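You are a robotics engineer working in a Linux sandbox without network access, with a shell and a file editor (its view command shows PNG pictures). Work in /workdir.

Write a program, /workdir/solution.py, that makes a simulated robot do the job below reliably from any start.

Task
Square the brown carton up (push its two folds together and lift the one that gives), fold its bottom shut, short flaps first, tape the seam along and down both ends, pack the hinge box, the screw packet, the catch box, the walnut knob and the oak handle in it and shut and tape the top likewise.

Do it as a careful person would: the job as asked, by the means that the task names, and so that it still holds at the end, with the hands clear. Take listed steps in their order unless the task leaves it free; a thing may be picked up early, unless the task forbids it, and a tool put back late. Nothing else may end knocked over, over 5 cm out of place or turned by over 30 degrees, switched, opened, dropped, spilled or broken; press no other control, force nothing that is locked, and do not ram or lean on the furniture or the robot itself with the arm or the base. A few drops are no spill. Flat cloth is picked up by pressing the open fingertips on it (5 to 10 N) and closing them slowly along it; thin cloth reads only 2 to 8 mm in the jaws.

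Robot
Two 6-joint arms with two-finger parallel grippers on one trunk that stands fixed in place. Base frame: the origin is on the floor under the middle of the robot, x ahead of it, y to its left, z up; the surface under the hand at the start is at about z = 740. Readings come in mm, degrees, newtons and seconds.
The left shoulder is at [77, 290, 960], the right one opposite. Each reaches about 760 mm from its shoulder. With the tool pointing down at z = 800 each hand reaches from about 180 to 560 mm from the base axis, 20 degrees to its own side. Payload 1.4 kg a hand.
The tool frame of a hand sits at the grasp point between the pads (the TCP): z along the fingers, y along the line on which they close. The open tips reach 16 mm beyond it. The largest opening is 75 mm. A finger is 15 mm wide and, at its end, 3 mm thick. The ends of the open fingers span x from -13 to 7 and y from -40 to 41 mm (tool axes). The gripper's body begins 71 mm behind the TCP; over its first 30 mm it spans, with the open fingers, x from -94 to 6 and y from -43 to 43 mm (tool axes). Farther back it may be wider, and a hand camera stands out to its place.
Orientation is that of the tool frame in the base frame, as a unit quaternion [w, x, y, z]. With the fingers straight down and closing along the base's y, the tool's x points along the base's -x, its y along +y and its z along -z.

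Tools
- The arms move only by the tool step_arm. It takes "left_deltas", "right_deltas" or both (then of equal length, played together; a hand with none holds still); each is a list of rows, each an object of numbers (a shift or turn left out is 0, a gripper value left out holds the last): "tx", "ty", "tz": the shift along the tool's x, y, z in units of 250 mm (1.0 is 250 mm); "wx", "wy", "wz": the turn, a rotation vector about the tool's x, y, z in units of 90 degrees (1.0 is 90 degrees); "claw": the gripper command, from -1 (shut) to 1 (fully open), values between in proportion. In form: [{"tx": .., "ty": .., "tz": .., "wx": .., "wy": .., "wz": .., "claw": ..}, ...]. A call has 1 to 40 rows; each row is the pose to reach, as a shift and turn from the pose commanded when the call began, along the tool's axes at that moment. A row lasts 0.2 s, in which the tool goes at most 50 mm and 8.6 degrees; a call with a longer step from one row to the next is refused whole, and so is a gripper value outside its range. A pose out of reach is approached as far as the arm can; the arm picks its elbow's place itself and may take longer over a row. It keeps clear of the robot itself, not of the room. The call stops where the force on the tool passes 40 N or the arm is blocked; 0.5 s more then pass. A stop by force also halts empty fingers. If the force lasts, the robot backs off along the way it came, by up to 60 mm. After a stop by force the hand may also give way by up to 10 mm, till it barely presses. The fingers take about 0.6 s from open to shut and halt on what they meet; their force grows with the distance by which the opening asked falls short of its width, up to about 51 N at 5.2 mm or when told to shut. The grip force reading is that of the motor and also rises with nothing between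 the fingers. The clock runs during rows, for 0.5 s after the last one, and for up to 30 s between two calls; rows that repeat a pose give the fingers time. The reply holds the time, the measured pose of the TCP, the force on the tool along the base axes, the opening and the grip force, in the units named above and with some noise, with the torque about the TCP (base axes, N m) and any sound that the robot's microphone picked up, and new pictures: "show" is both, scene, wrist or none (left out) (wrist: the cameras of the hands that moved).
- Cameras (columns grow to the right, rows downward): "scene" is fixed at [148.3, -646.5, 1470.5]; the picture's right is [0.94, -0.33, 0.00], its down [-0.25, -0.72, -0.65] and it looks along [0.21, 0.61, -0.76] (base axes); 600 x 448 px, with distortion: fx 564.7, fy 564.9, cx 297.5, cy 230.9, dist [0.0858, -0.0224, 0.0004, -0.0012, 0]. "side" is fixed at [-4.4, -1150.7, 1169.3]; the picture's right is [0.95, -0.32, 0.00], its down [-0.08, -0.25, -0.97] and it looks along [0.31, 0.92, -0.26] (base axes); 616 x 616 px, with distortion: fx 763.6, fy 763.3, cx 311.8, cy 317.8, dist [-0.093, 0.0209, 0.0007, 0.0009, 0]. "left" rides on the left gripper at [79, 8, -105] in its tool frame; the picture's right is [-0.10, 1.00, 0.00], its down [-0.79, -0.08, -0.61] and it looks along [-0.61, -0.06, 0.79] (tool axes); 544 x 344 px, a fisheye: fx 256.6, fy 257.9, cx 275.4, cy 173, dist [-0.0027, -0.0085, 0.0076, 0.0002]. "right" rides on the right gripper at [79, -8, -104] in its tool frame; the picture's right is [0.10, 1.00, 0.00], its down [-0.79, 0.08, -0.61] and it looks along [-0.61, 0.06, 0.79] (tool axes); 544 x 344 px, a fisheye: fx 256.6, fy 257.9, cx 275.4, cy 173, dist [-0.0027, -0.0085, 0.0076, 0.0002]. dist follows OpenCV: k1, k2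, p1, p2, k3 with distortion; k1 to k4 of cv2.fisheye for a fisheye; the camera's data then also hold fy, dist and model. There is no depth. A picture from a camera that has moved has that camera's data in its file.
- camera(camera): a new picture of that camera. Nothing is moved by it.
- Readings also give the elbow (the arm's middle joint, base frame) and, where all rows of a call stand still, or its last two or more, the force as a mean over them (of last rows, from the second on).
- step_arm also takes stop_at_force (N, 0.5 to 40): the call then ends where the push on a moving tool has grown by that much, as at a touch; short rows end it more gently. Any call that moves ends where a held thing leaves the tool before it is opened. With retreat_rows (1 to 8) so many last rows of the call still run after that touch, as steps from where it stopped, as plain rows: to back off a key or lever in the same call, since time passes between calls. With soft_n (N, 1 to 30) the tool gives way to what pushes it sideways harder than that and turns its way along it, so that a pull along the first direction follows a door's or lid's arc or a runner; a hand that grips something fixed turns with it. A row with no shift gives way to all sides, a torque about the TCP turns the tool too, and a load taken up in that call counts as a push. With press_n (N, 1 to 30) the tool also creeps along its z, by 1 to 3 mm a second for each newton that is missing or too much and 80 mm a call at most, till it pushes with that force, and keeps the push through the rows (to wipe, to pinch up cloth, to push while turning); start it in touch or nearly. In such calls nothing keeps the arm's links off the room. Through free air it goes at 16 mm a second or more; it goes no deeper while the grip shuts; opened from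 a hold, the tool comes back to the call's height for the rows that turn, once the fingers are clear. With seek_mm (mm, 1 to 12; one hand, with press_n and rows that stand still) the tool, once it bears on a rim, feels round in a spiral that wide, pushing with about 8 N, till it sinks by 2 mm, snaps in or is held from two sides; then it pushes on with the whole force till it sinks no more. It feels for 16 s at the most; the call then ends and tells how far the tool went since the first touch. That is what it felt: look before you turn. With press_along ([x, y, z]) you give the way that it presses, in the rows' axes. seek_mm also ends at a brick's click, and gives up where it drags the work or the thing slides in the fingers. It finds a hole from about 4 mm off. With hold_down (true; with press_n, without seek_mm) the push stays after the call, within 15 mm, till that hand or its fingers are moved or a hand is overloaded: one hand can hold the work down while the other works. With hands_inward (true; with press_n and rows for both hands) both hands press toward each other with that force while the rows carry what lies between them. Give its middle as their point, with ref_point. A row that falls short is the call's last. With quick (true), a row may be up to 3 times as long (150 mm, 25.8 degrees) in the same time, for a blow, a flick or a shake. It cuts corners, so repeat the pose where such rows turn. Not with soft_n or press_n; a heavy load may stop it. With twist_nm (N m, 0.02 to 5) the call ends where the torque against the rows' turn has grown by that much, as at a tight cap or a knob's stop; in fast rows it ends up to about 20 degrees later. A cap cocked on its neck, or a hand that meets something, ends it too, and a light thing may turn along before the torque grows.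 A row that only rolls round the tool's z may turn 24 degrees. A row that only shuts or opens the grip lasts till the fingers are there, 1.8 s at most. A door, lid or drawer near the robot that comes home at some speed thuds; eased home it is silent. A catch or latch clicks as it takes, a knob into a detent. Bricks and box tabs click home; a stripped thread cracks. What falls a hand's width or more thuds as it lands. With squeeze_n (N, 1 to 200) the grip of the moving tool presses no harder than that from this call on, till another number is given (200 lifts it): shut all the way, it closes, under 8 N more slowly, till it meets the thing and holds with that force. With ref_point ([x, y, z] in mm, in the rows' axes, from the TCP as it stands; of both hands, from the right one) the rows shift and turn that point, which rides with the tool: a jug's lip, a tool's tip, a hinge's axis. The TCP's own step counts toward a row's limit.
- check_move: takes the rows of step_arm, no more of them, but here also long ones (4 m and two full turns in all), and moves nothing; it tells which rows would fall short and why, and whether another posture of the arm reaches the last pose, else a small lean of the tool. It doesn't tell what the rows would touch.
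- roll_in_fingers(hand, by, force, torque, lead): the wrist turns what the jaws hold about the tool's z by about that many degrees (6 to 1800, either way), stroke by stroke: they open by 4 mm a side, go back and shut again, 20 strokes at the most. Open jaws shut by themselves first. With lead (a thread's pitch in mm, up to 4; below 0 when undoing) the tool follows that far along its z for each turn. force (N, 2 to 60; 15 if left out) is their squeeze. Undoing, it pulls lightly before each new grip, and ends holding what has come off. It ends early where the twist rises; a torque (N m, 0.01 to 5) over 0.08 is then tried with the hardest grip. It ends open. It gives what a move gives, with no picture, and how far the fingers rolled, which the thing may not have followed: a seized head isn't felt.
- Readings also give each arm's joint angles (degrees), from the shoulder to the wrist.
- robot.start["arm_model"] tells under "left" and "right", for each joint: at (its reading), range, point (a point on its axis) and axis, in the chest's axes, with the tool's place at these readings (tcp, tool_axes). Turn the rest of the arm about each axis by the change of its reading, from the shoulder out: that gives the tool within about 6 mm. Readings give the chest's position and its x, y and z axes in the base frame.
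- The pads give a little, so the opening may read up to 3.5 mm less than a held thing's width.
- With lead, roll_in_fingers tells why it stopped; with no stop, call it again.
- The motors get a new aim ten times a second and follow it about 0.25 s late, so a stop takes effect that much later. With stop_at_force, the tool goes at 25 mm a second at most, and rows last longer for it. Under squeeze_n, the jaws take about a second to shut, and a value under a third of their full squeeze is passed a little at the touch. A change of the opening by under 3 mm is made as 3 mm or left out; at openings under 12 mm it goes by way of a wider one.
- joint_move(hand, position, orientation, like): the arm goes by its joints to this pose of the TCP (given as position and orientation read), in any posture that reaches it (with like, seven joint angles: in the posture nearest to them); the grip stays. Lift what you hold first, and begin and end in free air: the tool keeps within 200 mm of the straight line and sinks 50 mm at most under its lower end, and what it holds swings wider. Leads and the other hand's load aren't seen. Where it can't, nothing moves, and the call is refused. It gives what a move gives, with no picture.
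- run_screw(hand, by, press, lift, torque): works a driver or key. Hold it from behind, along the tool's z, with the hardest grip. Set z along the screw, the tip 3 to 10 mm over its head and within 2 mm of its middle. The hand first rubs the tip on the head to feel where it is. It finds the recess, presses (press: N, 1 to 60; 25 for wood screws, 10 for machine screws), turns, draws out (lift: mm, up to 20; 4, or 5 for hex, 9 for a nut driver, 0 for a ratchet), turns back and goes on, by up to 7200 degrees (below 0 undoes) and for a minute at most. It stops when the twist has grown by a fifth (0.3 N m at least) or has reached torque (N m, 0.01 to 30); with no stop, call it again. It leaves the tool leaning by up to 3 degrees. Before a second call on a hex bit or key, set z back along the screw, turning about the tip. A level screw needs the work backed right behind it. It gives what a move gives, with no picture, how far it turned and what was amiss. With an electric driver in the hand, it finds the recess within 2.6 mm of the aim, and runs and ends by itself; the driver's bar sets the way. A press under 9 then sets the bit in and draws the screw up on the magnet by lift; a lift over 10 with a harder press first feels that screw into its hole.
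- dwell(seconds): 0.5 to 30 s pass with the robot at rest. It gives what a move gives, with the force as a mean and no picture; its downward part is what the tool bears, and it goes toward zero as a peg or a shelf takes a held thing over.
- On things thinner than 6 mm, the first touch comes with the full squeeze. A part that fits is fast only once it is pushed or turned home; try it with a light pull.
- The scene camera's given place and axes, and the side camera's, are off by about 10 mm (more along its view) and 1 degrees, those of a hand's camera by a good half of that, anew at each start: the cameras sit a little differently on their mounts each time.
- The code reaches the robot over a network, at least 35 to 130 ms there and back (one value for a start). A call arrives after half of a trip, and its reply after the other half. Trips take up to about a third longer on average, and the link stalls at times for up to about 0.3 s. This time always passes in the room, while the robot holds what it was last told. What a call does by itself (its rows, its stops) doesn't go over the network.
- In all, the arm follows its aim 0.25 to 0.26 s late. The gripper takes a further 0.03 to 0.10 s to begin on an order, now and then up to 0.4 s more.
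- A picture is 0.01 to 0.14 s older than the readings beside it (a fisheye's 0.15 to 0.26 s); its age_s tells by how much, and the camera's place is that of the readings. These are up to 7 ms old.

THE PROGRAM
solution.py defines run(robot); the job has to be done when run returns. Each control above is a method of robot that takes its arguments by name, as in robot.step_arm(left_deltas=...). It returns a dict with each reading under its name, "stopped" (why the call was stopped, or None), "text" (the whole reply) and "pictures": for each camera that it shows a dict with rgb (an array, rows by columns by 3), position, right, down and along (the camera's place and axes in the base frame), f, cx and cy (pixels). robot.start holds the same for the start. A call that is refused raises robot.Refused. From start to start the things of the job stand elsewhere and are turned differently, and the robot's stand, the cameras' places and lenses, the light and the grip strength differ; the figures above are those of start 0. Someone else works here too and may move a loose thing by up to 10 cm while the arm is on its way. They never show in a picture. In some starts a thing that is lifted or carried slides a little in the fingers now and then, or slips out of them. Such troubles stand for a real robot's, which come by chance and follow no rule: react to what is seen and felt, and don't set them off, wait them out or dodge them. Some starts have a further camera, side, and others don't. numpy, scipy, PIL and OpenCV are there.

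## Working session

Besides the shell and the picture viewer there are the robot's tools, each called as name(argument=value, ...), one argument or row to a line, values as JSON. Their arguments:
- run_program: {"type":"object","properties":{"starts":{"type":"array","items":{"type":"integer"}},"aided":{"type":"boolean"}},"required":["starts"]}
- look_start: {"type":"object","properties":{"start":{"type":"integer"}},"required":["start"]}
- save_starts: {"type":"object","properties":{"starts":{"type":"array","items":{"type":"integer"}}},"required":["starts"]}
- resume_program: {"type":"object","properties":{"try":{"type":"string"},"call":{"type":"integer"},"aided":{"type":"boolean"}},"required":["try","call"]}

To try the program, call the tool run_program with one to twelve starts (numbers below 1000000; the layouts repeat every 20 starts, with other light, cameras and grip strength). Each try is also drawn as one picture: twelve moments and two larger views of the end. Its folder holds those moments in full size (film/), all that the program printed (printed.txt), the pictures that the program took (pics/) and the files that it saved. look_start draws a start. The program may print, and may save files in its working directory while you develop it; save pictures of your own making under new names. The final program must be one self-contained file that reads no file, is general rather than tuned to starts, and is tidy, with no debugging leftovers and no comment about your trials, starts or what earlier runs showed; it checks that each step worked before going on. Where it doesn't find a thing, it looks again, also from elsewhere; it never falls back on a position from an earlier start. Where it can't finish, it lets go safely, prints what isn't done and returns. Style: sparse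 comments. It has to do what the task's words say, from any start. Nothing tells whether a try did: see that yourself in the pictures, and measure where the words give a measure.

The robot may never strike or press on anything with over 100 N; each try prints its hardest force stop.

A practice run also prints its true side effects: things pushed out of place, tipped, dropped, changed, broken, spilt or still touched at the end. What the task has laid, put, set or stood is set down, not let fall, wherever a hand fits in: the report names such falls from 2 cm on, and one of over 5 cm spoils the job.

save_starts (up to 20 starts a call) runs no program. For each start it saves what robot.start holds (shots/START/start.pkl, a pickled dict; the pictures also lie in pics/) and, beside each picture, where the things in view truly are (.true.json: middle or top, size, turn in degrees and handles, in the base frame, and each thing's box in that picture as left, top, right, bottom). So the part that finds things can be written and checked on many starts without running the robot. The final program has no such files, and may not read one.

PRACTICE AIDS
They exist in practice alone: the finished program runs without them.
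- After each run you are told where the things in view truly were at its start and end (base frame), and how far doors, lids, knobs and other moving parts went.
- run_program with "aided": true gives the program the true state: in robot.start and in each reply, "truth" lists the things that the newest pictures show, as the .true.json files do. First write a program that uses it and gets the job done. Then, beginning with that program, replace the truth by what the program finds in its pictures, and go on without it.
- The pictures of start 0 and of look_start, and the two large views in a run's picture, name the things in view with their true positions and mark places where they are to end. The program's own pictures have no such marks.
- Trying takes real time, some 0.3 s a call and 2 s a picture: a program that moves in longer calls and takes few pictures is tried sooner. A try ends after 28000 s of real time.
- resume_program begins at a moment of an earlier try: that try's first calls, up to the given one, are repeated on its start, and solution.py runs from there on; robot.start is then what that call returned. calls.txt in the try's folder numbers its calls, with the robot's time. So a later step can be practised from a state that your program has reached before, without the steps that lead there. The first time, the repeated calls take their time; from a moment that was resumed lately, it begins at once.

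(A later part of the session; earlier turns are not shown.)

```bash
cd /workdir && cat src/30_view.py src/40_fit.py src/45_shapes.py
```

```text
# ---------------------------------------------------------------- pictures

def project(lens, pose, points):
    """Pixels of base-frame points; those outside the field go far off the picture."""
    x, y, z = np.moveaxis((points - pose[0]) @ pose[1], -1, 0)
    k = lens["dist"]
    if lens["model"] == "fisheye":
        r = np.hypot(x, y) + 1e-9
        t = np.arctan2(r, z)
        s = t * np.polyval([*k[3::-1], 1], t * t) / r
        u, v, seen = x * s, y * s, t < 1.4
    else:
        a, b = x / np.maximum(z, 1), y / np.maximum(z, 1)
        r2 = a * a + b * b
        s = 1 + r2 * (k[0] + r2 * (k[1] + r2 * k[4]))
        u = a * s + 2 * k[2] * a * b + k[3] * (r2 + 2 * a * a)
        v = b * s + 2 * k[3] * a * b + k[2] * (r2 + 2 * b * b)
        seen = r2 < 1.2
    return np.where(seen[..., None], np.stack([lens["f"] * u + lens["cx"], lens["fy"] * v + lens["cy"]], -1), -1e4)


def rays(lens, pose, pixels):
    m = (np.asarray(pixels, float) - (lens["cx"], lens["cy"])) / (lens["f"], lens["fy"])
    k = lens["dist"]
    fisheye = lens["model"] == "fisheye"
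    r = t = norm(m)[..., None] + 1e-9
    for _ in range(5):
        t = r / np.polyval([*k[3::-1], 1] if fisheye else [k[4], k[1], k[0], 1], t * t)
    t = t if fisheye else np.arctan(t)
    return np.concatenate([m / r * np.sin(t), np.cos(t)], -1) @ pose[1].T


def sample(image, pixels, border=0):
    uv = np.float32(pixels).reshape(-1, pixels.shape[-2], 2)
    values = cv2.remap(image, uv[..., 0], uv[..., 1], cv2.INTER_LINEAR, borderValue=border)
    return values.reshape(pixels.shape[:-1] + image.shape[2:])


def rim_points(faces, count):
    """Points along each side of each face."""
    t = np.arange(count)[:, None] / count
    return faces[:, :, None] * (1 - t) + np.roll(faces, -1, 1)[:, :, None] * t


def silhouette(lens, pose, faces):
    mask = np.zeros(lens["rgb"].shape[:2], np.uint8)
    for outline in project(lens, pose, rim_points(faces, 6)).reshape(len(faces), -1, 2):
        outline = outline[outline[:, 0] > -1e3]
        if len(outline) > 2:
            cv2.fillPoly(mask, [np.int32(outline * 8)], 1, shift=3)
    return mask


class Calibration:
    """Errors of both arms (joint zeros, place, camera mount) and of the fixed camera, with their certainty."""

    ARM_SPREAD = [0.5, 0.5, 0.5, 2.5, 2.5, 1.5, 5, 5, 5, 0.4, 0.4, 0.4]
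    PART = {"left": slice(0, 12), "right": slice(12, 24), "scene": slice(24, 30)}

    def __init__(self):
        self.spread = np.r_[self.ARM_SPREAD, self.ARM_SPREAD, 8, 8, 15, 0.8, 0.8, 0.8]
        self.values = np.zeros(30)
        self.mount = {hand: np.zeros(3) for hand in HANDS}
        self.home = {hand: inverse(hand, SHOULDER[hand] * (0, 0.5, 1) + 320 * X, lean(0, 0)) for hand in HANDS}

    def arm(self, hand, change=0):
        """Joint offsets and base shift; the readings are nearly right in place at the home pose."""
        x = self.values[self.PART[hand]] + change
        home = self.home[hand]
        return x[:6], x[6:9] + forward(hand, home)[0] - forward(hand, home + x[:6])[0]

    def camera(self, view, change=0, slack=0):
        x = self.values[self.PART[view.name]] + change
        if view.name == "scene":
            return view.place + view.axes @ x[:3], view.axes @ turn_by(x[3:])
        offsets, shift = self.arm(view.name, change)
        p, R = forward(view.name, view.joints[view.name] + offsets + view.slack + slack)
        tilt = R @ turn_by(x[9:])
        return p + shift + TIP * R[:, 2] + tilt @ (view.place + self.mount[view.name] - TIP * Z), tilt @ view.axes


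FINGER_HULL = np.array([[3, 0, 16], [-3, 0, 16], [3, 3, 16], [7, 0, -71], [7, 22, -50], [7, 22, -71], [-94, 0, -65]])
PLATFORM_TOP = np.array([[[160, -480, 860], [160, 480, 860], [-60, 480, 860], [-60, -480, 860]]], float)


class View:
    """A picture with the arms' state when it was taken. A hand camera's place is kept in tool axes."""

    def __init__(self, name, lens, joints, openings, calibration):
        self.name, self.lens, self.openings, self.calibration = name, lens, openings, calibration
        self.joints = {hand: q + sag(hand, q) for hand, q in joints.items()}
        self.place = np.array(lens["position"], float)
        self.axes = Rotation.from_matrix(np.transpose([lens["right"], lens["down"], lens["along"]])).as_matrix()
        self.slack = np.zeros(6)
        if name in HANDS:
            p, R = forward(name, joints[name])
            self.place, self.axes = R.T @ (self.place - p), R.T @ self.axes
        self.mask_robot()
        self.tones, self.headroom = self.even_out()

    @property
    def pose(self):
        return self.calibration.camera(self)

    def mask_robot(self):
        pose, lens = self.pose, self.lens
        hidden = silhouette(lens, pose, PLATFORM_TOP)
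        for hand in HANDS:
            offsets, shift = self.calibration.arm(hand)
            centres = balls(hand, self.joints[hand] + offsets, self.openings[hand]) + shift
            sizes = 1.15 * lens["f"] * (BALL_RADII + 6) / np.maximum(norm(centres - pose[0]), 40)
            first = -len(ARM_RADII) if hand == self.name else 0
            for (u, v), size in zip(project(lens, pose, centres)[first:], sizes[first:]):
                cv2.circle(hidden, (int(u), int(v)), int(size), 1, -1)
        if self.name in HANDS:
            mount = self.calibration.mount[self.name]
            rows, columns = np.indices(hidden.shape)
            own = np.uint8((rows > lens["cy"] + 0.36 * lens["f"])
                           | (np.hypot(columns - lens["cx"], rows - lens["cy"]) > 1.08 * lens["f"]))
            for side in (1, -1):
                finger = (FINGER_HULL + self.openings[self.name] / 2 * Y) * (1, side, 1)
                pixels = project(lens, (self.place + mount, self.axes), finger)
                cv2.fillConvexPoly(own, cv2.convexHull(np.int32(pixels)), 1)
            hidden |= cv2.dilate(own, np.ones((11, 11) if mount.any() else (35, 35), np.uint8))
        self.clear = 1 - hidden

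    def even_out(self):
        """Log colours relative to the bare table, freed of vignetting, and the room left up to white."""
        rgb = cv2.GaussianBlur(np.float32(self.lens["rgb"]), (0, 0), 0.7) + 8
        rows, columns = np.indices(rgb.shape[:2], np.float32)
        r2 = ((columns - self.lens["cx"]) ** 2 + (rows - self.lens["cy"]) ** 2) / self.lens["f"] ** 2
        tones = np.log(rgb)
        if self.name in HANDS:
            inner, outer = (np.percentile(tones[ring, 0], 99.5) for ring in (r2 < 0.3, abs(r2 - 0.9) < 0.15))
            tones += np.float32(np.clip((inner - outer) / 0.7, 0, 0.3)) * r2[..., None]
        spots = np.stack(np.meshgrid(np.arange(230, 600, 12.0), np.arange(-600, 350, 12.0), [TABLE]), -1).reshape(-1, 3)
        pixels = project(self.lens, self.pose, spots)
        colours = sample(tones, pixels)[sample(np.float32(self.clear), pixels) > 0.99]
        grey = np.log(vec(108, 105, 103))
        if len(colours) > 20:
            warmth = colours[:, 0] - colours[:, 2] + (colours[:, 1] > np.log(228))
            grey = np.median(colours[warmth <= np.percentile(warmth, 40)], axis=0)
        return tones - np.float32(grey), np.clip(np.log(255) - grey[0], 0.28, 1)

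    def cue(self, kind):
        """How much each pixel looks like a kind of surface, 0 to 1; NaN where the robot is in the way."""
        r, g, b = np.moveaxis(self.tones, -1, 0)
        warm, light = (r - b) / (0.2 + 0.5 * self.headroom), r / self.headroom
        value = {"card": lambda: 0.8 * (np.maximum(warm, 0) + np.clip(light, -0.3, 1)),
                 "blue": lambda: -1.2 * warm,
                 "white": lambda: 1.3 * np.minimum(r, b) / self.headroom - np.maximum(warm - 0.25, 0),
                 "warm": lambda: np.minimum(1.2 * warm + 0.5 * np.minimum(light, 3 * warm), 1.5 + 4 * r),
                 "walnut": lambda: np.minimum((r - g) / 0.22, 1.3 - 3 * light)}[kind]()
        return np.where(self.clear, np.clip(value, 0, 1), np.nan).astype(np.float32)


def find_mount(views):
    """How far a hand's camera sits off its given place, from both fingertips seen before the carton."""
    view = views[0]
    nominal = (view.place, view.axes)
    tips = np.array([[0, side * (view.openings[view.name] / 2 + 1.5), TIP] for side in (-1, 1)])
    seen = []
    for u, v in np.int32(project(view.lens, nominal, tips)):
        patches = [np.float32(other.lens["rgb"][v - 32:v + 33, u - 32:u + 33]) @ vec(1.5, 0, -0.5) for other in views]
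        level = np.max([patch / np.percentile(patch, 70) for patch in patches], axis=0)
        labels = cv2.connectedComponents(np.uint8(level < 0.8))[1]
        rows, columns = np.nonzero(labels == np.bincount(labels[-1], labels[-1] > 0).argmax())
        if rows.min() == 0:
            raise Failed("the fingertips were not found in the hand camera")
        seen.append((u - 32 + columns[rows <= rows.min() + 2].mean(), v - 32 + rows.min()))
    shift = np.zeros(3)
    for _ in range(3):
        miss, slope = slopes(lambda d: (project(view.lens, nominal, tips - shift - d) - seen).ravel(), 3)
        shift -= np.linalg.solve(slope.T @ slope + np.eye(3) / 25, slope.T @ miss + shift / 25)
    return shift


# ---------------------------------------------------------------- fitting shapes to outlines

SLACK_SPREAD = vec(0.12, 0.05, 0.05, 0.25, 0.25, 0.5)


def outline(view, pose, faces, count):
    """Which rim points of the faces lie on their common outline, with pixels and outward normals."""
    points = rim_points(faces, count)[:, :, 1:]
    sides = (np.roll(faces, -1, 1) - faces)[:, :, None]
    pixels = project(view.lens, pose, points).reshape(-1, 2)
    along = project(view.lens, pose, points + 0.01 * sides).reshape(-1, 2) - pixels
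    normals = along[:, ::-1] * (1, -1) / (norm(along)[:, None] + 1e-9)
    mask = np.float32(silhouette(view.lens, pose, faces))
    step = sample(mask, pixels - 2.2 * normals, np.nan) - sample(mask, pixels + 2.2 * normals, np.nan)
    index = np.flatnonzero(abs(step) > 0.8)
    return index, pixels[index], (normals * np.sign(step)[:, None])[index]


def rim_of(faces, count):
    return rim_points(faces, count)[:, :, 1:].reshape(-1, 3)


def search(shape, state, views, cues, span, step, turns=(0,), count=5):
    """The shift and turn of a shape (x, y, yaw, ...) that best sets it off from its background, and that contrast."""
    line = np.arange(-(span // step), span // step + 1) * step
    shifts = np.stack(np.meshgrid(line, line, [0.0]), -1).reshape(-1, 1, 3)
    best = (np.array(state, float), -1)
    poses = [view.pose for view in views]
    for angle in turns:
        trial = np.array(state, float)
        trial[2] += angle
        faces = shape(trial)
        total, seen, wanted = np.zeros(len(shifts)), 0, 1
        for view, pose, cue in zip(views, poses, cues):
            index, pixels, normals = outline(view, pose, faces, count)
            if len(index) < 4:
                continue
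            points = rim_of(faces, count)[index]
            out = rays(view.lens, pose, pixels + normals) - rays(view.lens, pose, pixels)
            out *= max(step, 3) / norm(out)[:, None]
            inner, outer = (sample(cue, project(view.lens, pose, points + side * out + shifts), np.nan)
                            for side in (-1, 1))
            total += np.nansum(inner - outer, axis=1)
            seen, wanted = seen + np.isfinite(inner - outer).sum(axis=1), wanted + len(index)
        score = total / np.maximum(seen, 0.7 * wanted)
        if score.max() > best[1]:
            trial[:2] += shifts[score.argmax(), 0, :2]
            best = (trial, score.max())
    return best


def edges(view, cue, faces, count, reach):
    """Where the cue drops across the outline: rim point numbers, pixels, normals, and how many were looked for."""
    index, pixels, normals = outline(view, view.pose, faces, count)
    if not len(index):
        return index, pixels, normals, 0
    steps = np.arange(-reach - 1.5, reach + 1.6, 0.5)
    profile = sample(cue, pixels[:, None] + steps[:, None] * normals[:, None], np.nan)
    steps = steps[3:-3]
    drop = profile[:, :-6] - profile[:, 6:]
    visible = np.isfinite(drop[:, abs(steps) <= 3]).all(axis=1)
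    drop = np.nan_to_num(drop) * (1 - 0.3 * (steps / reach) ** 2)
    peak = drop.max(axis=1, keepdims=True)
    weight = np.maximum(drop - 0.6 * peak, 0) * (abs(steps - steps[drop.argmax(axis=1)][:, None]) < 2.6) + 1e-9
    found = pixels + normals * (weight @ steps / weight.sum(axis=1))[:, None]
    good = visible & (peak[:, 0] > 0.18)
    return index[good], found[good], normals[good], visible.sum()


def slopes(function, size, step=0.02):
    value = function(np.zeros(size))
    return value, np.array([(function(step * unit) - value) / step for unit in np.eye(size)]).T


def fit(shape, state, spread, views, cues, reaches=(8, 6, 4, 3, 3), count=12, starts=None, calibrate=False):
    """Least squares of a shape's state on its outlines; gives it with the share of the outline that agrees."""
    prior, state = np.array(state, float), np.array(state, float)
    calibration, size = views[0].calibration, len(prior)
    spreads = np.r_[spread, calibration.spread, np.tile(SLACK_SPREAD, len(views))]
    for view in views:
        view.slack = np.zeros(6)
    for reach in reaches:
        offset = np.r_[state - prior, calibration.values * calibrate, np.ravel([view.slack for view in views])]
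        normal, gradient = np.diag(spreads ** -2.0), offset / spreads ** 2
        agreeing = wanted = 0
        for number, (view, cue) in enumerate(zip(views, cues)):
            index, found, normals, visible = edges(view, cue, shape(starts[number] if starts else state), count, reach)
            wanted += visible
            if len(index) < 4:
                continue
            pose, points = view.pose, rim_of(shape(state), count)[index]

            def misses(pose, points):
                return ((project(view.lens, pose, points) - found) * normals).sum(axis=1)

            jacobian = np.zeros((len(index), len(spreads)))
            miss, jacobian[:, :size] = slopes(lambda d: misses(pose, rim_of(shape(state + d), count)[index]), size)
            if calibrate:
                part = jacobian[:, size:][:, calibration.PART[view.name]]
                part[:] = slopes(lambda d: misses(calibration.camera(view, d), points), part.shape[1])[1]
            if view.name in HANDS:
                part = jacobian[:, size + len(calibration.values) + 6 * number:][:, :6]
                part[:] = slopes(lambda d: misses(calibration.camera(view, slack=d), points), 6)[1]
            weight = 3 / count / (1 + (miss / (60 if starts else reach / 3)) ** 2)
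            normal += jacobian.T @ (jacobian * weight[:, None])
            gradient += jacobian.T @ (weight * miss)
            agreeing += (abs(miss) < 2).sum()
        change = -np.linalg.solve(normal, gradient)
        state += change[:size]
        calibration.values += change[size:][:len(calibration.values)]
        for view, slack in zip(views, change[-6 * len(views):].reshape(-1, 6)):
            view.slack = view.slack + slack
        starts = None
    return state, agreeing / max(wanted, 2 * count)


# ---------------------------------------------------------------- the things of the job

def placed(state, points):
    """Points given about a thing's foot, in the base frame."""
    return np.asarray(points, float) @ turn(Z, state[2]).T + vec(state[0], state[1], TABLE)


def flat_shape(state):
    """The flat carton's upper side, about the middle of the long wall that lies on the table."""
    return placed(state, [[[-94, -112, 7.5], [36, -112, 11.5], [36, 112, 11.5], [-94, 112, 7.5]],
                          [[36, -114, 11.5], [224, -114, 11.5], [224, 114, 11.5], [36, 114, 11.5]]])


def drum(x, y, radius, z0, z1):
    ring = np.array([vec(x, y, 0) + radius * heading(30 * i)[0] for i in range(13)])
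    sides = [[a + z0 * Z, b + z0 * Z, b + z1 * Z, a + z1 * Z] for a, b in zip(ring, ring[1:])]
    return np.array(sides + [ring[[i, i + 1, 10 - i, 11 - i]] + z1 * Z for i in range(5)])


def gun_shape(state):
    """The blue parts of the tape gun lying on its side: the handle and the hub of the roll."""
    return placed(state, np.vstack([block(-152, -29, -28, -6, 13, 45), drum(30, 12, 35, 54, 55)[12:]]))


def placard_shape(state):
    return placed(state, [[[-210, 0, 0], [210, 0, 0], [210, 96, 265], [-210, 96, 265]]])


class Fitting(NamedTuple):
    name: str
    size: tuple
    cue: str

    def shape(self, state):
        """State: x, y, yaw and the height of its foot above the table."""
        length, width, height = self.size
        if length == width:
            faces = np.vstack([drum(0, 0, 19, 20, 32), drum(0, 0, 13, 0, 6)[:12]])
        else:
            faces = block(-length / 2, length / 2, -width / 2, width / 2, 0, height)
        return placed(state, faces + state[3] * Z)


FITTINGS = (Fitting("screw packet", (56, 40, 30), "warm"), Fitting("hinge box", (80, 42, 26), "blue"),
            Fitting("walnut knob", (38, 38, 34), "walnut"), Fitting("catch box", (60, 32, 22), "white"),
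            Fitting("oak handle", (90, 18, 25), "warm"))


def solid(state, x0, x1, y0, y1, z0, z1, tilt=0):
    """An obstacle: a box about a thing's foot, as centre, axes and half sizes."""
    axes = turn(Z, state[2]) @ turn(X, tilt)
    return placed(state, 0 * Z) + axes @ vec(x0 + x1, y0 + y1, z0 + z1) / 2, axes, vec(x1 - x0, y1 - y0, z1 - z0) / 2


def distances(points, solids):
    """Signed distance from each point to the nearest of the solids."""
    centres, axes, halves = (np.array(part) for part in zip(*solids))
    beyond = abs((points - centres[:, None]) @ axes) - halves[:, None]
    return (norm(np.maximum(beyond, 0)) + np.minimum(beyond.max(axis=2), 0)).min(axis=0)


def gun_solids(state):
    return [solid(state, -154, -20, -30, -4, 0, 47), solid(state, -20, 80, -38, 62, 0, 58),
            solid(state, 60, 154, -63, 0, 0, 58)]
```

```bash
cd /workdir && cat src/50_rig.py src/60_survey.py; cat /tmp/probe.py; cat dev/mk.py dev/off.py
```

```text
# ---------------------------------------------------------------- moving the arms

class Aim(NamedTuple):
    """Where a point of the tool (the fingertips, or `at` in tool axes) truly is to be, and how hard it pushes."""

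    point: np.ndarray
    axes: np.ndarray
    opening: float
    push: np.ndarray = np.zeros(3)
    at: np.ndarray = TIP * Z

    @property
    def tcp(self):
        return self.point - self.axes @ self.at

    def moved(self, shift):
        return self._replace(point=self.point + shift, push=0 * Z)

    def backed(self, distance):
        return self.moved(-distance * self.axes[:, 2])


def turn_between(a, b):
    return np.degrees(Rotation.from_matrix(b @ a.T).as_rotvec())


class Rig:
    """The two arms, commanded in true coordinates and kept clear of known obstacles."""

    def __init__(self, robot):
        self.robot = robot
        self.calibration = Calibration()
        self.pose, self.joints, self.opening, self.force = {}, {}, {}, {}
        self.read(robot.start)
        self.command = dict(self.pose)
        self.asked = dict(self.opening)
        self.last = dict.fromkeys(HANDS)
        self.load = dict.fromkeys(HANDS)
        self.adrift = set()
        self.random = np.random.default_rng(0)
        self.room = {"table": [solid(0 * Z, -2e3, 2e3, -2e3, 2e3, -500, 0)],
                     "body": [solid(0 * Z, -300, 169, -500, 500, -500, 126), solid(0 * Z, -70, -20, -25, 25, 0, 900)]}

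    def read(self, reply):
        for hand in HANDS:
            if hand + "_position" in reply:
                w, *xyz = reply[hand + "_orientation"]
                self.pose[hand] = vec(*reply[hand + "_position"]), Rotation.from_quat([*xyz, w]).as_matrix()
                self.joints[hand] = inverse(hand, *self.pose[hand])
                self.opening[hand] = reply[hand + "_opening"]
                self.force[hand] = vec(*reply[hand + "_wrist_force"])

    def look(self, name, lens=None):
        lens = lens or self.robot.camera(camera=name)["pictures"][name]
        return View(name, lens, self.joints, dict(self.opening), self.calibration)

    def wait(self, seconds):
        self.read(self.robot.dwell(seconds=seconds))

    def posture(self, hand, aim):
        return inverse(hand, aim.tcp - self.calibration.arm(hand)[1], aim.axes)

    def aim_at(self, hand, q, opening):
        p, R = forward(hand, q)
        return Aim(p + self.calibration.arm(hand)[1] + TIP * R[:, 2], R, opening)

    def where(self, hand, at=TIP * Z):
        """The hand's true pose, from the readings."""
        q = self.joints[hand]
        lag = q - inverse(hand, *self.command[hand])
        outer = np.sign(lag) * np.maximum(abs(lag) - 0.3, 0) / SERVO_GIVE
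        aim = self.aim_at(hand, q + self.calibration.arm(hand)[0] + sag(hand, q, outer), self.asked[hand])
        return aim._replace(point=aim.tcp + aim.axes @ at, at=at)

    def order(self, hand, aim):
        """The pose to command so that the soft arm ends at the aim."""
        q = self.posture(hand, aim)
        outer = torques(hand, q, aim.point, -aim.push)
        if self.load[hand]:
            weight, centre, _ = self.load[hand]
            outer += torques(hand, q, aim.tcp + aim.axes @ centre, -weight * Z)
        q = q - self.calibration.arm(hand)[0] - sag(hand, q, outer) - SERVO_GIVE * outer
        if joint_margin(q) < -4:
            raise Failed(f"a pose is out of the {hand} arm's reach")
        return forward(hand, np.clip(q, LIMITS[0] + 4.2, LIMITS[1] - 4.2))

    def glide(self, step=12, spin=5, rest=2, squeeze=None, **paths):
        """Move one or both hands straight from aim to aim, in step with each other; gives the replies' text."""
        paths = {hand: [path] if isinstance(path, Aim) else path for hand, path in paths.items()}
        tracks = {hand: [] for hand in paths}
        now = {hand: self.last[hand] or self.where(hand) for hand in paths}
        for leg in zip(*paths.values()):
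            rows = 1
            for hand, aim in zip(paths, leg):
                (p0, R0), (p1, R1) = (tracks[hand] or [self.command[hand]])[-1][:2], self.order(hand, aim)
                rows = max(rows, int(np.ceil(max(norm(p1 - p0) / step, norm(turn_between(R0, R1)) / spin))))
            for hand, aim in zip(paths, leg):
                old = now[hand]
                start, swing = old.tcp + old.axes @ aim.at, turn_between(old.axes, aim.axes)
                for t in np.arange(1, rows + 1) / rows:
                    between = aim._replace(point=start + t * (aim.point - start), axes=turn_by(t * swing) @ old.axes,
                                           push=old.push + t * (aim.push - old.push))
                    tracks[hand].append((*self.order(hand, between), aim.opening))
                now[hand] = aim
        self.last.update(now)
        return self.play({hand: track + track[-1:] * rest for hand, track in tracks.items()}, squeeze)

    def play(self, tracks, squeeze=None):
        text = ""
        for first in range(0, max(map(len, tracks.values())), 40):
            arguments = {"squeeze_n": squeeze} if squeeze else {}
            for hand, track in tracks.items():
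                p0, R0 = self.command[hand]
                rows = [np.r_[R0.T @ (p - p0) / 250, R0.T @ turn_between(R0, R) / 90, np.clip(width / 37.5 - 1, -1, 1)]
                        for p, R, width in track[first:first + 40]]
                arguments[hand + "_deltas"] = [dict(zip("tx ty tz wx wy wz claw".split(), row.tolist())) for row in rows]
            try:
                reply = self.robot.step_arm(**arguments)
            except self.robot.Refused as refusal:
                self.last.update(dict.fromkeys(tracks))
                raise Failed(f"a move was refused: {refusal}") from None
            self.read(reply)
            text += reply["text"]
            for hand, track in tracks.items():
                *self.command[hand], self.asked[hand] = track[:first + 40][-1]
            if reply["stopped"] or "short by" in reply["text"]:
                for hand in tracks:
                    self.command[hand], self.last[hand] = self.pose[hand], None
                    self.adrift.add(hand)
                raise Failed(f"a move ended early: {reply['stopped'] or 'out of reach'}")
        return text

    def grip(self, hand, opening, squeeze=None):
        self.glide(rest=4, squeeze=squeeze, **{hand: (self.last[hand] or self.where(hand))._replace(opening=opening)})
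        return self.opening[hand]

    def spheres(self, hand, q, opening, load=None):
        centres, radii = balls(hand, q, opening)[:-3], BALL_RADII[:-3]
        if load:
            p, R = forward(hand, q)
            centres, radii = np.vstack([centres, p + load[2][:, :3] @ R.T]), np.r_[radii, load[2][:, 3]]
        return centres + self.calibration.arm(hand)[1], radii

    def obstacles(self, *without):
        return [part for name, parts in self.room.items() if name not in without for part in parts]

    def clearance(self, hand, q, opening, solids, load=None, other=None):
        centres, radii = self.spheres(hand, q, opening, load)
        gaps = distances(centres, solids)
        if other is not None:
            gaps = np.minimum(gaps, (norm(centres[:, None] - other[0]) - other[1]).min(axis=1) - 6)
        return (gaps - radii).min()

    def ease(self, hand, aim, solids, load=None):
        """Room to spare at an aim, in mm, a degree short of a joint's limit counting as 2 mm."""
        q = self.posture(hand, aim)
        spare = 2 * (joint_margin(q - self.calibration.arm(hand)[0]) - 4)
        return spare if spare < -30 else min(spare, self.clearance(hand, q, aim.opening, solids, load))

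    def other_arm(self, hand):
        other = HANDS[hand == "left"]
        return self.spheres(other, self.posture(other, self.where(other)), self.opening[other], self.load[other])

    def route(self, hand, goal, opening):
        """Joint waypoints to a posture that keep clear of the room and the other arm."""
        start, solids, other = self.posture(hand, self.where(hand)), self.obstacles(), self.other_arm(hand)
        lever = vec(8, 8, 7, 4, 4, 3)

        def gap(q):
            return self.clearance(hand, q, opening, solids, self.load[hand], other)

        ends = [(start, gap(start) - 2), (goal, gap(goal) - 2)]

        def free(a, b):
            count = int(norm((b - a) * lever) / 14) + 2
            for t in self.random.permutation(np.arange(1, count + 1)) / count:
                q = a + t * (b - a)
                if gap(q) < min(16, *[room + 0.1 * norm((q - end) * lever) for end, room in ends]):
                    return False
            return True

        def nearby(q, reach):
            change = reach * (self.random.normal(size=6) * vec(1, 0.7, 0.7, 1, 1, 1) - vec(0, 1, 0.3, 0.5, 0, 0))
            return np.clip(q + change, LIMITS[0] + 10, LIMITS[1] - 10)

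        if free(start, goal):
            return [start, goal]
        onward, back = [[start]], [[goal]]
        for attempt in range(900):
            grown, facing = (onward, back) if attempt % 2 else (back, onward)
            branch = grown[self.random.integers(len(grown)) if attempt > 120 else 0]
            q = nearby(branch[-1], min(3 + attempt / 8, self.random.uniform(4, 25)))
            if free(branch[-1], q):
                grown.append(branch + [q])
                for twig in sorted(facing, key=lambda twig: norm((twig[-1] - q) * lever))[:6]:
                    if free(q, twig[-1]):
                        way = grown[-1] + twig[::-1]
                        return way if attempt % 2 else way[::-1]
        raise Failed(f"no clear way for the {hand} arm")

    def travel(self, **aims):
        """Take each hand through free air to its aim, one after the other."""
        for hand, aim in aims.items():
            way = self.route(hand, self.posture(hand, aim), max(aim.opening, self.opening[hand]))
            postures = [a + t * (b - a) for a, b in zip(way, way[1:])
                        for t in np.linspace(0, 1, int(abs(b - a).max() / 9) + 2)[1:]]
            path = [self.aim_at(hand, q, aim.opening) for q in postures[:-1]] + [aim]
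            self.glide(step=30 if self.load[hand] else 42, spin=7.5, rest=3, **{hand: path})
            if hand in self.adrift:
                self.anchor(hand)

    def anchor(self, hand):
        """After a move that ended early, make the commanded pose known again."""
        p, R = self.command[hand]
        x, y, z, w = Rotation.from_matrix(R).as_quat().tolist()
        try:
            self.read(self.robot.joint_move(hand=hand, position=p.tolist(), orientation=[w, x, y, z]))
            self.adrift.discard(hand)
        except self.robot.Refused:
            pass


# ---------------------------------------------------------------- finding things

def cues_of(views, kind, ignoring=()):
    cues = [view.cue(kind) for view in views]
    for view, cue in zip(views, cues):
        for faces in ignoring:
            cue[cv2.dilate(silhouette(view.lens, view.pose, faces), np.ones((5, 5), np.uint8)) > 0] = np.nan
    return cues


def find_table(views, carton):
    """The table's front left corner and the direction of its front edge, from the light strip round its top."""
    grid = np.stack(np.meshgrid(np.arange(0, 1000, 4.0), np.arange(-800, 800, 4.0), [TABLE]), -1)[:, :, 0]
    layers = np.array([sample(cue, project(view.lens, view.pose, grid), np.nan)
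                       for view, cue in zip(views, cues_of(views, "card", [flat_shape(carton)]))])
    seen = np.isfinite(layers)
    ridges = [cv2.morphologyEx(np.nan_to_num(layer, nan=1), cv2.MORPH_TOPHAT, np.ones((7, 7))) for layer in layers]
    ridge = (ridges * seen).sum(axis=0) / np.maximum(seen.sum(axis=0), 2)
    middle = placed(carton, 65 * X)
    spots, weights = grid[ridge > 0.05] - middle, ridge[ridge > 0.05]

    def strongest(direction, nearest, farthest):
        votes, bins = np.histogram(spots @ direction, np.arange(nearest, farthest, 4), weights=weights)
        votes = np.convolve(votes, [-1, -1, -1, 0, 2, 2, 2, 0, -1, -1, -1], "valid")
        return votes.max(), bins[votes.argmax() + 5] + 2

    yaw = max(np.arange(-150, -30, 0.5), key=lambda yaw: strongest(-heading(yaw)[1], 70, 450)[0])
    right, back = heading(yaw)
    corner = middle - back * (strongest(-back, 70, 450)[1] + 5) - right * (strongest(-right, 350, 950)[1] + 5)
    return vec(corner[0], corner[1], yaw)


class Survey:
    """Finds the things on the table and keeps the rig's obstacles up to date."""

    def __init__(self, rig):
        self.rig = rig
        self.first = {name: rig.look(name, rig.robot.start["pictures"][name]) for name in ("scene", "right", "left")}
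        self.flat = self.table = self.gun = None
        self.fittings = {}

    def gaze(self, hand, target, distance, az, tilt, roll, ahead=0):
        """An aim at which the hand's camera sees the target just beyond the fingertips, or `ahead` mm above them."""
        R, camera = lean(az, tilt, roll), self.first[hand].place
        sight = vec(ahead, 0, TIP) - camera
        return Aim(target, R, 75, at=camera + distance * sight / norm(sight))

    def outlooks(self, hand, target, distances_, ahead, room=25):
        """Postures from which the hand's camera looks down on a target."""
        rig, found = self.rig, []
        solids, other, az = rig.obstacles(), rig.other_arm(hand), azimuth(target - SHOULDER[hand])
        for distance, swing, tilt, roll in itertools.product(distances_, range(-100, 101, 25), (-30, -15, 0, 15, 35),
                                                             (-90, -45, 0, 45, 90)):
            aim = self.gaze(hand, target, distance, az + swing, tilt, roll, ahead)
            q, sight = rig.posture(hand, aim), aim.axes @ (aim.at - self.first[hand].place) / distance
            if sight[2] < -0.6 and joint_margin(q) > 9 and rig.clearance(hand, q, 75, solids, other=other) > room:
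                found.append((q, sight))
        return found

    def visit(self, hand, q):
        self.rig.travel(**{hand: self.rig.aim_at(hand, q, 75)})
        return self.rig.look(hand)

    def park(self, hand):
        q = vec(-12, -22, 108, 55, 0, 0) if hand == "left" else vec(-35, -15, 112, 55, 0, 0)
        self.rig.travel(**{hand: self.rig.aim_at(hand, q, 75)})

    def calibrate(self):
        """Find the flat carton, and from its outline in many postures the errors of the arms and cameras."""
        rig, views = self.rig, list(self.first.values())
        cues = cues_of(views, "card")
        guess, contrast = search(flat_shape, (380, -120, -90), views[:2], cues[:2], 300, 20, range(-90, 90, 8))
        if contrast < 0.3:
            raise Failed("the flat carton was not found")
        starts = [search(flat_shape, guess, [view], [cue], 70, 7, range(-12, 13, 3), 8)[0]
                  for view, cue in zip(views, cues)]
        self.flat = fit(flat_shape, guess, (50, 50, 20), views, cues, (12, 12, 10, 8, 6, 4, 3), 24, starts, True)[0]
        self.map_room(views)
        for hand, idle in (HANDS, HANDS[::-1]):
            self.park(idle)
            views += [rig.look(idle), rig.look("scene")]
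            middle = placed(self.flat, 65 * X)
            visited = [self.first[hand].joints[hand]]
            for ahead, count in ((0, 3), (45, 5)):
                options = [q for q, _ in self.outlooks(hand, middle, (260, 340), ahead, 45)]
                tour = []
                for _ in range(count):
                    tour.append(max(options, key=lambda q: min(norm((q - old) * vec(2, 1, 1, 1, 1, 0.6))
                                                               for old in visited + tour)))
                visited += tour
                views += [self.visit(hand, q) for q in sorted(tour, key=lambda q: q[5] if ahead else -q[5])]
                if not ahead:
                    mount = find_mount(views[-count:])
            rig.calibration.mount[hand] = mount
        self.park("right")
        for view in views:
            view.mask_robot()
        self.flat, agreement = fit(flat_shape, self.flat, (50, 50, 20), views, cues_of(views, "card"),
                                   (24, 20, 16, 12, 9, 6, 4, 3, 3), 24, calibrate=True)
        rig.last = dict.fromkeys(HANDS)
        self.views, self.agreement = views, agreement
        self.map_room(views)

    def map_room(self, views):
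        self.table = find_table(views, self.flat)
        cues = cues_of(views, "white", [flat_shape(self.flat)])
        guess = np.r_[(placed(self.flat, 65 * X) + 230 * heading(self.table[2])[1])[:2], self.table[2]]
        placard = search(placard_shape, guess, views, cues, 170, 14, range(-32, 33, 4), 10)[0]
        placard = fit(placard_shape, placard, (20, 20, 5), views, cues, count=24)[0]
        self.placard = placard
        self.rig.room.update(placard=[solid(placard, -212, 212, 0, 150, -20, 284, -20)],
                             wall=[solid(self.table, -500, 0, -900, 900, 0, 900)],
                             carton=[solid(self.flat, -95, 225, -114, 114, 0, 12)])
def run(robot):
    import pickle,time
    np.set_printoptions(precision=1,suppress=True,linewidth=200)
    T={}; cam=robot.camera
    class R:
        def __getattr__(s,k): return getattr(robot,k)
        def camera(s,camera):
            r=cam(camera=camera); T.update({t['name']:t for t in r.get('truth',[])}); return r
    t=time.time(); rig=Rig(R()); S=Survey(rig)
    try:
        S.calibrate(); c=T['brown carton']
        print(S.flat-vec(*c['centre'][:2],c['yaw']),round(S.agreement,2),rig.calibration.mount,round(time.time()-t))
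        V=S.views+[rig.look('left'),rig.look('right')]
        pickle.dump(([(v.name,v.lens,{h:q-sag(h,q) for h,q in v.joints.items()},v.openings) for v in V],rig.calibration.values,rig.calibration.mount,S.flat,T),open('survey.pkl','wb'))
    except Failed as e: print('FAILED',e)
import glob,sys,types
def source(): return ''.join(open(f).read() for f in sorted(glob.glob('/workdir/src/*.py')))
def module():
    open('/tmp/sol.py','w').write(source()); sys.path.insert(0,'/tmp'); import sol; return sol
if __name__=='__main__':
    s=source()
    for f in sys.argv[1:]: s+='\n\n'+open(f).read()
    open('/workdir/solution.py','w').write(s); print(len(s.split('\n')),'lines')
else: module()
import sys; sys.path.insert(0,'/workdir/dev')
import mk,pickle,json,time; from sol import *
np.set_printoptions(precision=1,suppress=True,linewidth=200)
def tool(r,h): w=r[h+'_orientation']; return vec(*r[h+'_position']),Rotation.from_quat([*w[1:],w[0]]).as_matrix()
def mkview(name,c,r,cal): return View(name,c,{h:inverse(h,*tool(r,h)) for h in HANDS},{h:r[h+'_opening'] for h in HANDS},cal)
def start(i):
    s=pickle.load(open(f'/workdir/shots/{i}/start.pkl','rb'))
    T={t['name']:t for j in (i%20,i%20+20) for c in('scene','left','right','side') for t in json.load(open(f'/workdir/shots/{j}/pics/000_{c}.true.json'))['things']}
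    return s,T
def draw(v,faces,col=(0,255,0),im=None):
    im=v.lens['rgb'][...,::-1].copy() if im is None else im
    for o in project(v.lens,v.pose,rim_points(faces,6)).reshape(len(faces),-1,2):
        o=o[o[:,0]>-1e3]
        if len(o)>1: cv2.polylines(im,[np.int32(o*8)],True,col,1,cv2.LINE_AA,3)
    return im
def mont(ims,cols,size=(408,258),labels=None):
    ims=[cv2.resize(np.uint8(np.nan_to_num(i,nan=.25)*255)[...,None].repeat(3,2) if i.ndim==2 else i,size,interpolation=cv2.INTER_AREA) for i in ims]
    for i,l in zip(ims,labels or []): cv2.putText(i,str(l),(3,16),0,.5,(0,255,255),2)
    while len(ims)%cols: ims.append(ims[0]*0)
    cv2.imwrite('/workdir/v/m.png',np.vstack([np.hstack(ims[i:i+cols]) for i in range(0,len(ims),cols)]))
```

```bash
cd /workdir && cat dev/job.py
```

```text
from lib import *
def st(b,s,cam="side",n=44):
    b.cam(cam); print(s,'L',b.force('left'),'R',b.force("right"),b.carton()[:n])
def axes(psi): a=rot(Z,psi)@X; return a,np.cross(Z,a)
def swing(b,**goals):
    b.go(**{h:jpath(b,h,g) for h,g in goals.items()},v=0,step=40,rstep=8)
def square(b):
    c=b.T['brown carton']; C=A(*c['centre'][:2],740); yaw=c['yaw']; u,v=axes(yaw)
    P=lambda a,bb,z: C+a*u+bb*v+z*Z
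    RL=lean(yaw,42,-90); RR=lambda l: lean(yaw+180,l,90)
    swing(b,left=(tcp(P(-114,0,70),RL),RL,0),right=(tcp(P(243,0,70),RR(42)),RR(42),0))
    b.go(left=(tcp(P(-114,0,-10),RL),RL,0),step=5,stop_at_force=6,v=0)
    b.go(right=(tcp(P(243,0,-10),RR(42)),RR(42),0),step=5,stop_at_force=6,v=0)
    zl=tipof(b,'left')[2]-740; zr=tipof(b,'right')[2]-740; print('touch',zl,zr)
    def at(th,F,up=0,W=0,s=130,Fz=0):
        t=np.radians(th); d=A(189+130*np.cos(t),130*np.sin(t)); d/=np.linalg.norm(d); f=F*(d[0]*u+d[1]*Z)+Fz*Z
        R=RR(np.interp(th,[0,90,140],[42,42,20])); y=R[:,1]*np.sign(R[2,1])
        return (loaded(b,'left',P(-95,0,zl),RL,f*A(1,1,0)-(3+F/5)*Z),
                loaded(b,'right',P(92+s*np.cos(t),0,zr+up+s*np.sin(t))+y*W/2,R,-f,W))
    def run(seq,**kw):
        w=[at(*s) for s in seq]; b.go(left=[x[0] for x in w],right=[x[1] for x in w],step=6,rstep=2,v=0,**kw)
    for h in (3,5,1,7):
        b.go(left=(tcp(P(-108,0,zl+1),RL),RL),right=(tcp(P(236,0,zr+h),RR(42)),RR(42)),step=6,v=0)
        run([(0,0,h),(0,6,h)]); st(b,'pre')
        for F,dz in ((12,1),(18,3),(24,6),(28,9)):
            run([(0,F,h+dz)]); st(b,(h,F)); print(tipof(b,'left')-P(-95,0,0),tipof(b,'right')-P(222,0,0))
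            if b.T['right wall']['now']>5: break
        if b.T['right wall']['now']>5: break
    else: raise Abort()
    run([(7,22),(10,20),(15,17),(22,14),(30,12)]); st(b,30)
    run([(40,10),(50,8),(60,7),(70,6),(80,5),(86,5)]); st(b,86)
    run([(86,4,0,W,130,1) for W in (12,24,36)]+[(88,4,0,36,120,2),(92,4,0,36,108,5),(100,3,0,36,106,9)]); st(b,'cradle')
    b.go(left=[(tcp(P(-130,0,20),RL),RL),(tcp(P(-210,-30,130),RL),RL)],v=0)
    b.go(right=[at(t,0,0,36,108,10)[1] for t in (110,120,130,140)],step=6,v=0); b.dwell(4); st(b,140)
    b.go(right=[at(t,0,0,36,108,3)[1] for t in (130,120,110,100,90)]+[(tcp(P(130,0,190),RR(42)),RR(42))],step=8,v=0)
    st(b,'free'); b.save('squared')
def stand(b,W,psi):
    c=b.T['brown carton']; C=A(*c['centre'][:2],740); yaw=c['yaw']; u,v=axes(yaw); a,l=axes(psi)
    R=lambda k,y: rot(Z,y)@rot(Y,-k)@rot(X,-35)@DOWN@rot(Z,90)
    g=C-105*v+132*Z-20*u; R0=R(55,yaw+90)
    swing(b,right=(A(300,-380,980),lean(0,20),75),left=(g-R0[:,2]*60+A(0,50,50),R0,60))
    b.go(left=[(g-R0[:,2]*50,R0,60),(g,R0,60)],v=0); b.grip('left',0,squeeze_n=25,v=0); st(b,'pinch')
    e=W+66*l-20*a; mid=(yaw+90+psi+90)/2
    b.go(left=[(g+25*v+90*Z,R(35,yaw+90)),((C+65*v+e)/2+265*Z,R(5,mid)),(e+240*Z,R(0,psi+90))],step=15,rstep=4,v=0); st(b,'hang')
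    b.go(left=(e+207*Z,R(0,psi+90)),step=8,v=0); st(b,'down'); print(b.rep('left'))
    b.grip('left',50,v=0); p,Rl=b.cmd['left']
    b.go(left=(p-70*Rl[:,2],lean(psi,35)),v=0); st(b,'standing'); b.save('standing')
def truebox(b):
    T=b.T; P=[A(*T[k]['centre']) for k in ('brown carton','back wall','left wall','right wall')]
    C=np.mean(P,0); C[2]=740; d=P[3]-P[2]; psi=np.degrees(np.arctan2(d[1],d[0]))
    psi=(psi+130)%180-130
    print('box',C,round(psi,1),[k for k in ('brown carton','back wall','left wall','right wall') if k not in b.fresh]); return C,psi
def shorts(b,C,psi,rim=902):
    a,l=axes(psi); C=A(C[0],C[1],rim-4)
    def pl(h,s,z,W=75,F=0,Fz=0,lat=0):
        n=a if h=='left' else -a; ap,tilt=(25,10) if h=='left' else (0,17)
        R=rot(np.cross(n,Z),ap)@lean(psi+90,tilt); yi=R[:,1]*np.sign(R[:,1]@n)
        return loaded(b,h,C-92.5*n+(lat-16)*l+s*n+z*Z-yi*W/2,R,F*n-Fz*Z,W)
    def two(*ws,**kw): b.go(**{h:[pl(h,*w) for w in ws] for h in HANDS},v=0,**kw)
    swing(b,left=pl('left',-50,100,20),right=pl('right',-45,52,20,lat=-110)); two((-35,52,20)); st(b,'ready')
    two((0,48,30,2),(20,42,50,5,2),(35,30,65,3,5),step=10); st(b,'half')
    two((42,8,75,0,6),(40,-15,75,-2,5),(38,-36,75,-4,4),step=10); st(b,'in')
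    two(*[(W-6,-36,W) for W in (45,32,17)],hold=2); b.dwell(6); st(b,'pliers')
    two((42,-34),hold=3); two((38,26,70),(-30,40,20),step=12); st(b,'shorts'); b.save('shorts')
    b.go(right=pl('right',-45,45,20,lat=-130),v=0)
def rel(p,C,psi): a,l=axes(psi); d=p-C; return A(d@a,d@l,d[2])
def longs(b,C,psi,rim=902):
    a,l=axes(psi); C=A(C[0],C[1],rim)
    def pose(h,lat,z,Fh=0,Fv=0):
        s=1 if h=='left' else -1
        R=lean(psi-50,58) if h=='left' else lean(psi+90,58)
        return loaded(b,h,C+s*l*lat+z*Z,R,-s*l*Fh-Fv*Z,0 if h=='left' else 75)
    def two(*ws,**kw): b.go(**{h:[pose(h,*w) for w in ws] for h in HANDS},v=0,**kw)
    R=lean(psi-10,45); b.go(left=(tcp(C-150*a+100*l+70*Z,R),R,0),v=0)
    swing(b,left=pose('left',115,60),right=pose('right',150,60)); two((90,52))
    for ws in ([(68,52,1,0)],[(58,51,5,1),(50,48,6,2)],[(40,44,6,4),(33,39,5,6)],[(27,28,4,8),(24,18,2,10)],[(23,6,0,12)]):
        two(*ws,step=8); b.cam('side'); print(ws[-1],*[rel(tipof(b,h),C,psi) for h in HANDS],b.carton())
    b.dwell(6); b.save('both')
    two((45,55),(100,75),step=15); st(b,'free'); b.save('creased')
def edgeon(az,tilt,n):
    R=lean(az,tilt); x=np.cross(n,R[:,2]); return frame(R[:,2],x*np.sign(x@R[:,0]))
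J1={'left':A(60,300,960),'right':A(60,-300,960)}
wrap=lambda d:(d+180)%360-180
def azim(v): return np.degrees(np.arctan2(v[1],v[0]))
def toward(h,P,az,lim):
    ar=azim(P-J1[h]); return ar+np.clip(wrap(az-ar),-lim,lim)
def ends(b,ws,sw=False,**kw):
    """ws: (P,psi,gap,squeeze,down) with P the middle between both tips"""
    W={h:[] for h in HANDS}
    for P,psi,gap,f,fz in ws:
        for h,az in (('left',psi),('right',psi+180)):
            n=axes(az)[0]; tip=P-gap*n
            W[h].append(loaded(b,h,tip,lean(toward(h,tip,az,70),60) if h=='right' else lean(-72,60),f*n-fz*Z,0))
    if sw: swing(b,**{h:w[0] for h,w in W.items()})
    else: b.go(**W,v=0,**kw)
def quarter(b,C,psi,E,pe,F=6):
    P=lambda C,psi,z: A(C[0],C[1],740+z)
    G=C-38*axes(psi)[1]; H=E-16*axes(pe)[1]
    ends(b,[(P(G,psi,123),psi,135,0,0)],True); ends(b,[(P(G,psi,98),psi,115,0,0)]); ends(b,[(P(G,psi,98),psi,96,0,0),(P(G,psi,98),psi,96,F,0)],step=6); st(b,'squeezed')
    ends(b,[(P(C,psi,152),psi,96,F,-.3)],step=6); st(b,'lifted')
    ends(b,[(P(C+(H-C)*f,psi,152),psi+(pe-psi)*f,96,F,-.3) for f in (.25,.5,.75,1)],step=10); st(b,'yawed')
    ends(b,[(P(H,pe,103),pe,96,F,0)],step=6); st(b,'down')
    ends(b,[(P(H,pe,103),pe,96,0,0),(P(H,pe,120),pe,135,0,0)],step=8); st(b,'free'); b.save('quarter')
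def upend(b,h,C,yaw,W,psi,height):
    m=1 if h=='left' else -1; u,v=axes(yaw); a,l=axes(psi)
    R=lambda k,y: rot(Z,y)@rot(Y,-k)@rot(X,-35*m)@DOWN@rot(Z,90*m)
    g=C-100*v+132*Z-20*m*u; R0=R(55,yaw+90)
    swing(b,**{h:(g-R0[:,2]*55+20*Z,R0,60)})
    b.go(**{h:[(g-R0[:,2]*45,R0,60),(g,R0,60)]},v=0); b.grip(h,0,squeeze_n=25,v=0); st(b,'pinch')
    e=W+66*l-20*m*a; mid=(yaw+90+psi+90)/2
    b.go(**{h:[(g+25*v+50*Z,R(35,yaw+90)),((C+35*v+e)/2+(height+50)*Z,R(12,mid)),(e+(height+30)*Z,R(12,psi+90))]},step=15,rstep=4,v=0); st(b,'hang')
    b.go(**{h:(e+height*Z,R(12,psi+90))},step=8,v=0); st(b,'down')
    b.grip(h,50,v=0); p,Rl=b.cmd[h]
    b.go(**{h:(p-70*Rl[:,2],Rl)},v=0); st(b,'standing'); b.save('standing')
SIZE={'hinge box':(80,42,26),'screw packet':(56,40,30),'catch box':(60,32,22),'walnut knob':(38,38,34),'oak handle':(90,18,25)}
def pack(b,name,W,psi,u,base=0):
    t=b.T[name]; c=A(*t['centre']); L,Wd,H=SIZE[name]; a,l=axes(psi); ar=azim(c-J1['left'])
    az=ar if L==Wd else ar+(t['yaw']-ar+90)%180-90
    for k in range(12,60,4):
        R=lean(az,k); g=c+(H/2-6)*Z
        if feas(b,'left',[(g,R),(g+40*Z-40*R[:,2],R)])[0]>8: break
    print(name,'az',az,'lean',k)
    swing(b,left=(g+25*Z-50*R[:,2],R,Wd+26)); b.cam('left'); b.go(left=(g,R,Wd+26),step=12,v=0); b.grip('left',0,squeeze_n=15,v=0)
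    b.go(left=(g+40*Z-40*R[:,2],R),v=0); print(b.rep('left'))
    Rp=lambda k,s: rot(l,-s)@lean(psi+90,k)
    def at(u,lat,z,k,s=0):
        p=A(W[0],W[1],z)+u*a+lat*l
        while feas(b,'left',[(p,Rp(k,s))])[0]<7 and s<50: s+=1
        return p,Rp(k,s)
    z=748+base+H+2; s=np.clip(u/4,-10,15)
    b.go(left=jpath(b,'left',at(-90,100,965,12,20),4)+[at(-20,-15,960,14,14),at(u*.3-5,-15,880,14,s/2+6),at(u,-20,z+30,12,s)],v=0)
    b.go(left=at(u,-20,z+2,12,s),step=8,v=0); b.cam('left'); st(b,'low','scene'); print(name,b.T[name],name in b.fresh)
    b.grip('left',Wd+10,v=0); b.go(left=[at(u,-20,z+40,12,s),at(u*.3-5,-15,880,14,s/2+6),at(-20,-15,950,14,14),at(-90,100,965,12,20)],v=0); b.save(name)
import lib
lib.RG=RG=lean(0,16,180); lib.PG=PG=A(-55,-17.5,-6)
def tape(b,C,psi,rim,gp,gyaw):
    C=A(C[0],C[1],rim); a,l=axes(psi)
    def s(t): b.cam('side'); print(t,'L',rel(tipof(b,'left'),C,psi),b.force('left'),'R',rel(roller(b),C,psi),b.force('right'),b.carton()[:45])
    G=rot(Z,gyaw); p=A(*gp[:2],769)+G@PG; R=G@RG
    b.go(right=(A(290,-330,960),lean(30,40),60),v=0)
    b.go(right=jpath(b,'right',(p+A(0,0,120),R)),v=0)
    b.go(right=(p,R,60),step=15,v=0); b.grip('right',0,squeeze_n=200,v=0)
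    b.go(right=(p+A(0,0,120),R),v=0); b.save('gun')
    RL=lean(psi,45); R2=lean(psi-48,58)
    hold=lambda u,lat,z,F,R,W=0: loaded(b,'left',C+u*a+lat*l+z*Z,R,-F*Z,W)
    swing(b,left=hold(-62,0,90,0,RL,50)); b.go(left=hold(-62,0,50,0,RL,50),v=0)
    b.go(left=[hold(-62,0,28,4,RL,50),hold(-62,0,15,10,RL,44),hold(-62,0,5,18,RL,40)],step=8,v=0); s('held'); print(b.carton()); b.save('straddle')
    g=lambda u,z,e=60,Fa=0,Fz=0,lat=0: gunpose(b,C+u*a+z*Z+lat*l,e,psi+180,-Fa*a-Fz*Z)
    b.go(right=jpath(b,'right',g(150,-20,90,lat=-90)),v=0); b.go(right=g(135,-50,90),v=0); s('over'); b.cam('right'); b.cam('left'); b.save('over')
    b.go(right=[g(108,-50,90,Fa=6)],step=8,v=0); s('press')
    b.go(right=[g(108,-5,88,Fa=6)],step=8,v=0); s('up')
    b.go(right=[g(104,10,84,Fa=4),g(97,19,80,Fa=2,Fz=2),g(85,17,76,Fa=2,Fz=8),g(50,15,72,Fa=3,Fz=12)],step=8,v=0); s('top'); b.cam('left'); b.save('top')
    b.go(left=[hold(-70,0,0,0,RL,40),hold(-75,20,30,0,RL,40),hold(-40,110,40,0,lean(psi-25,55)),hold(40,90,40,0,R2)],v=0)
    b.go(right=[g(0,10,60,3,10),g(-40,10,48,3,10),g(-75,10,36,3,10)],step=10,v=0); s('end')
    b.go(left=[hold(40,5,25,0,R2),hold(40,5,4,16,R2)],step=10,v=0); b.save('hold')
    b.go(right=[g(-95,8,28,2,6),g(-106,0,24,0,4),g(-108,-15,22,-4,3)],step=6,v=0); s('round')
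    b.go(right=[g(-108,z,18,-9,0) for z in (-17,-35,-52)],step=6,v=0); s('down'); b.save('down')
    b.go(right=[g(-108,-52,e,-7,0) for e in (35,48,60)],rstep=4,v=0); s('cut')
    b.go(right=[g(-140,-50,55)],step=8,v=0)
    b.go(left=[hold(40,20,30,0,R2),hold(-20,160,80,0,lean(psi-20,50))],v=0)
    b.go(right=[g(-130,50,60),g(100,50,70,lat=-100)],v=0)
    swing(b,right=(p+A(0,0,140),R)); b.go(right=(p+3*Z,R),step=10,v=0); b.grip('right',60,v=0); b.go(right=(p+120*Z,R),v=0); b.cam('scene'); b.cam('left'); s('gun back'); b.save('gun back')
def topshorts(b,C,psi,rim=838):
    a,l=axes(psi); C=A(C[0],C[1],rim-4)
    def pl(h,s,z,W=75,F=0,Fz=0,lat=0):
        n=a if h=='left' else -a; ap,tilt=(25,10) if h=='left' else (0,17)
        R=rot(np.cross(n,Z),ap)@lean(psi+90,tilt); yi=R[:,1]*np.sign(R[:,1]@n)
        return loaded(b,h,C-92.5*n+(lat-16)*l+s*n+z*Z-yi*W/2,R,F*n-Fz*Z,W)
    def two(*ws,**kw): b.go(**{h:[pl(h,*w) for w in ws] for h in HANDS},v=0,**kw)
    def s(t): b.cam('scene'); print(t,b.force('left'),b.force('right'),b.carton())
    swing(b,left=pl('left',-50,100,20),right=pl('right',-45,52,20,lat=-110)); two((-35,52,20)); s('ready')
    two((0,48,30,2),(20,42,50,5,2),(35,30,65,3,5),step=10); s('half')
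    two((42,8,75,0,6),(40,-15,75,-2,5),(38,-36,75,-4,4),step=10); s('in'); b.save('in')
    for W in (40,32): two((W-6,-36,W),hold=2); s(W)
    b.dwell(6)
    two((42,-34),hold=3); two((38,26,70),(-30,40,20),step=12); s('shorts'); b.save('shorts')
    b.go(right=pl('right',-45,45,20,lat=-130),v=0)
```

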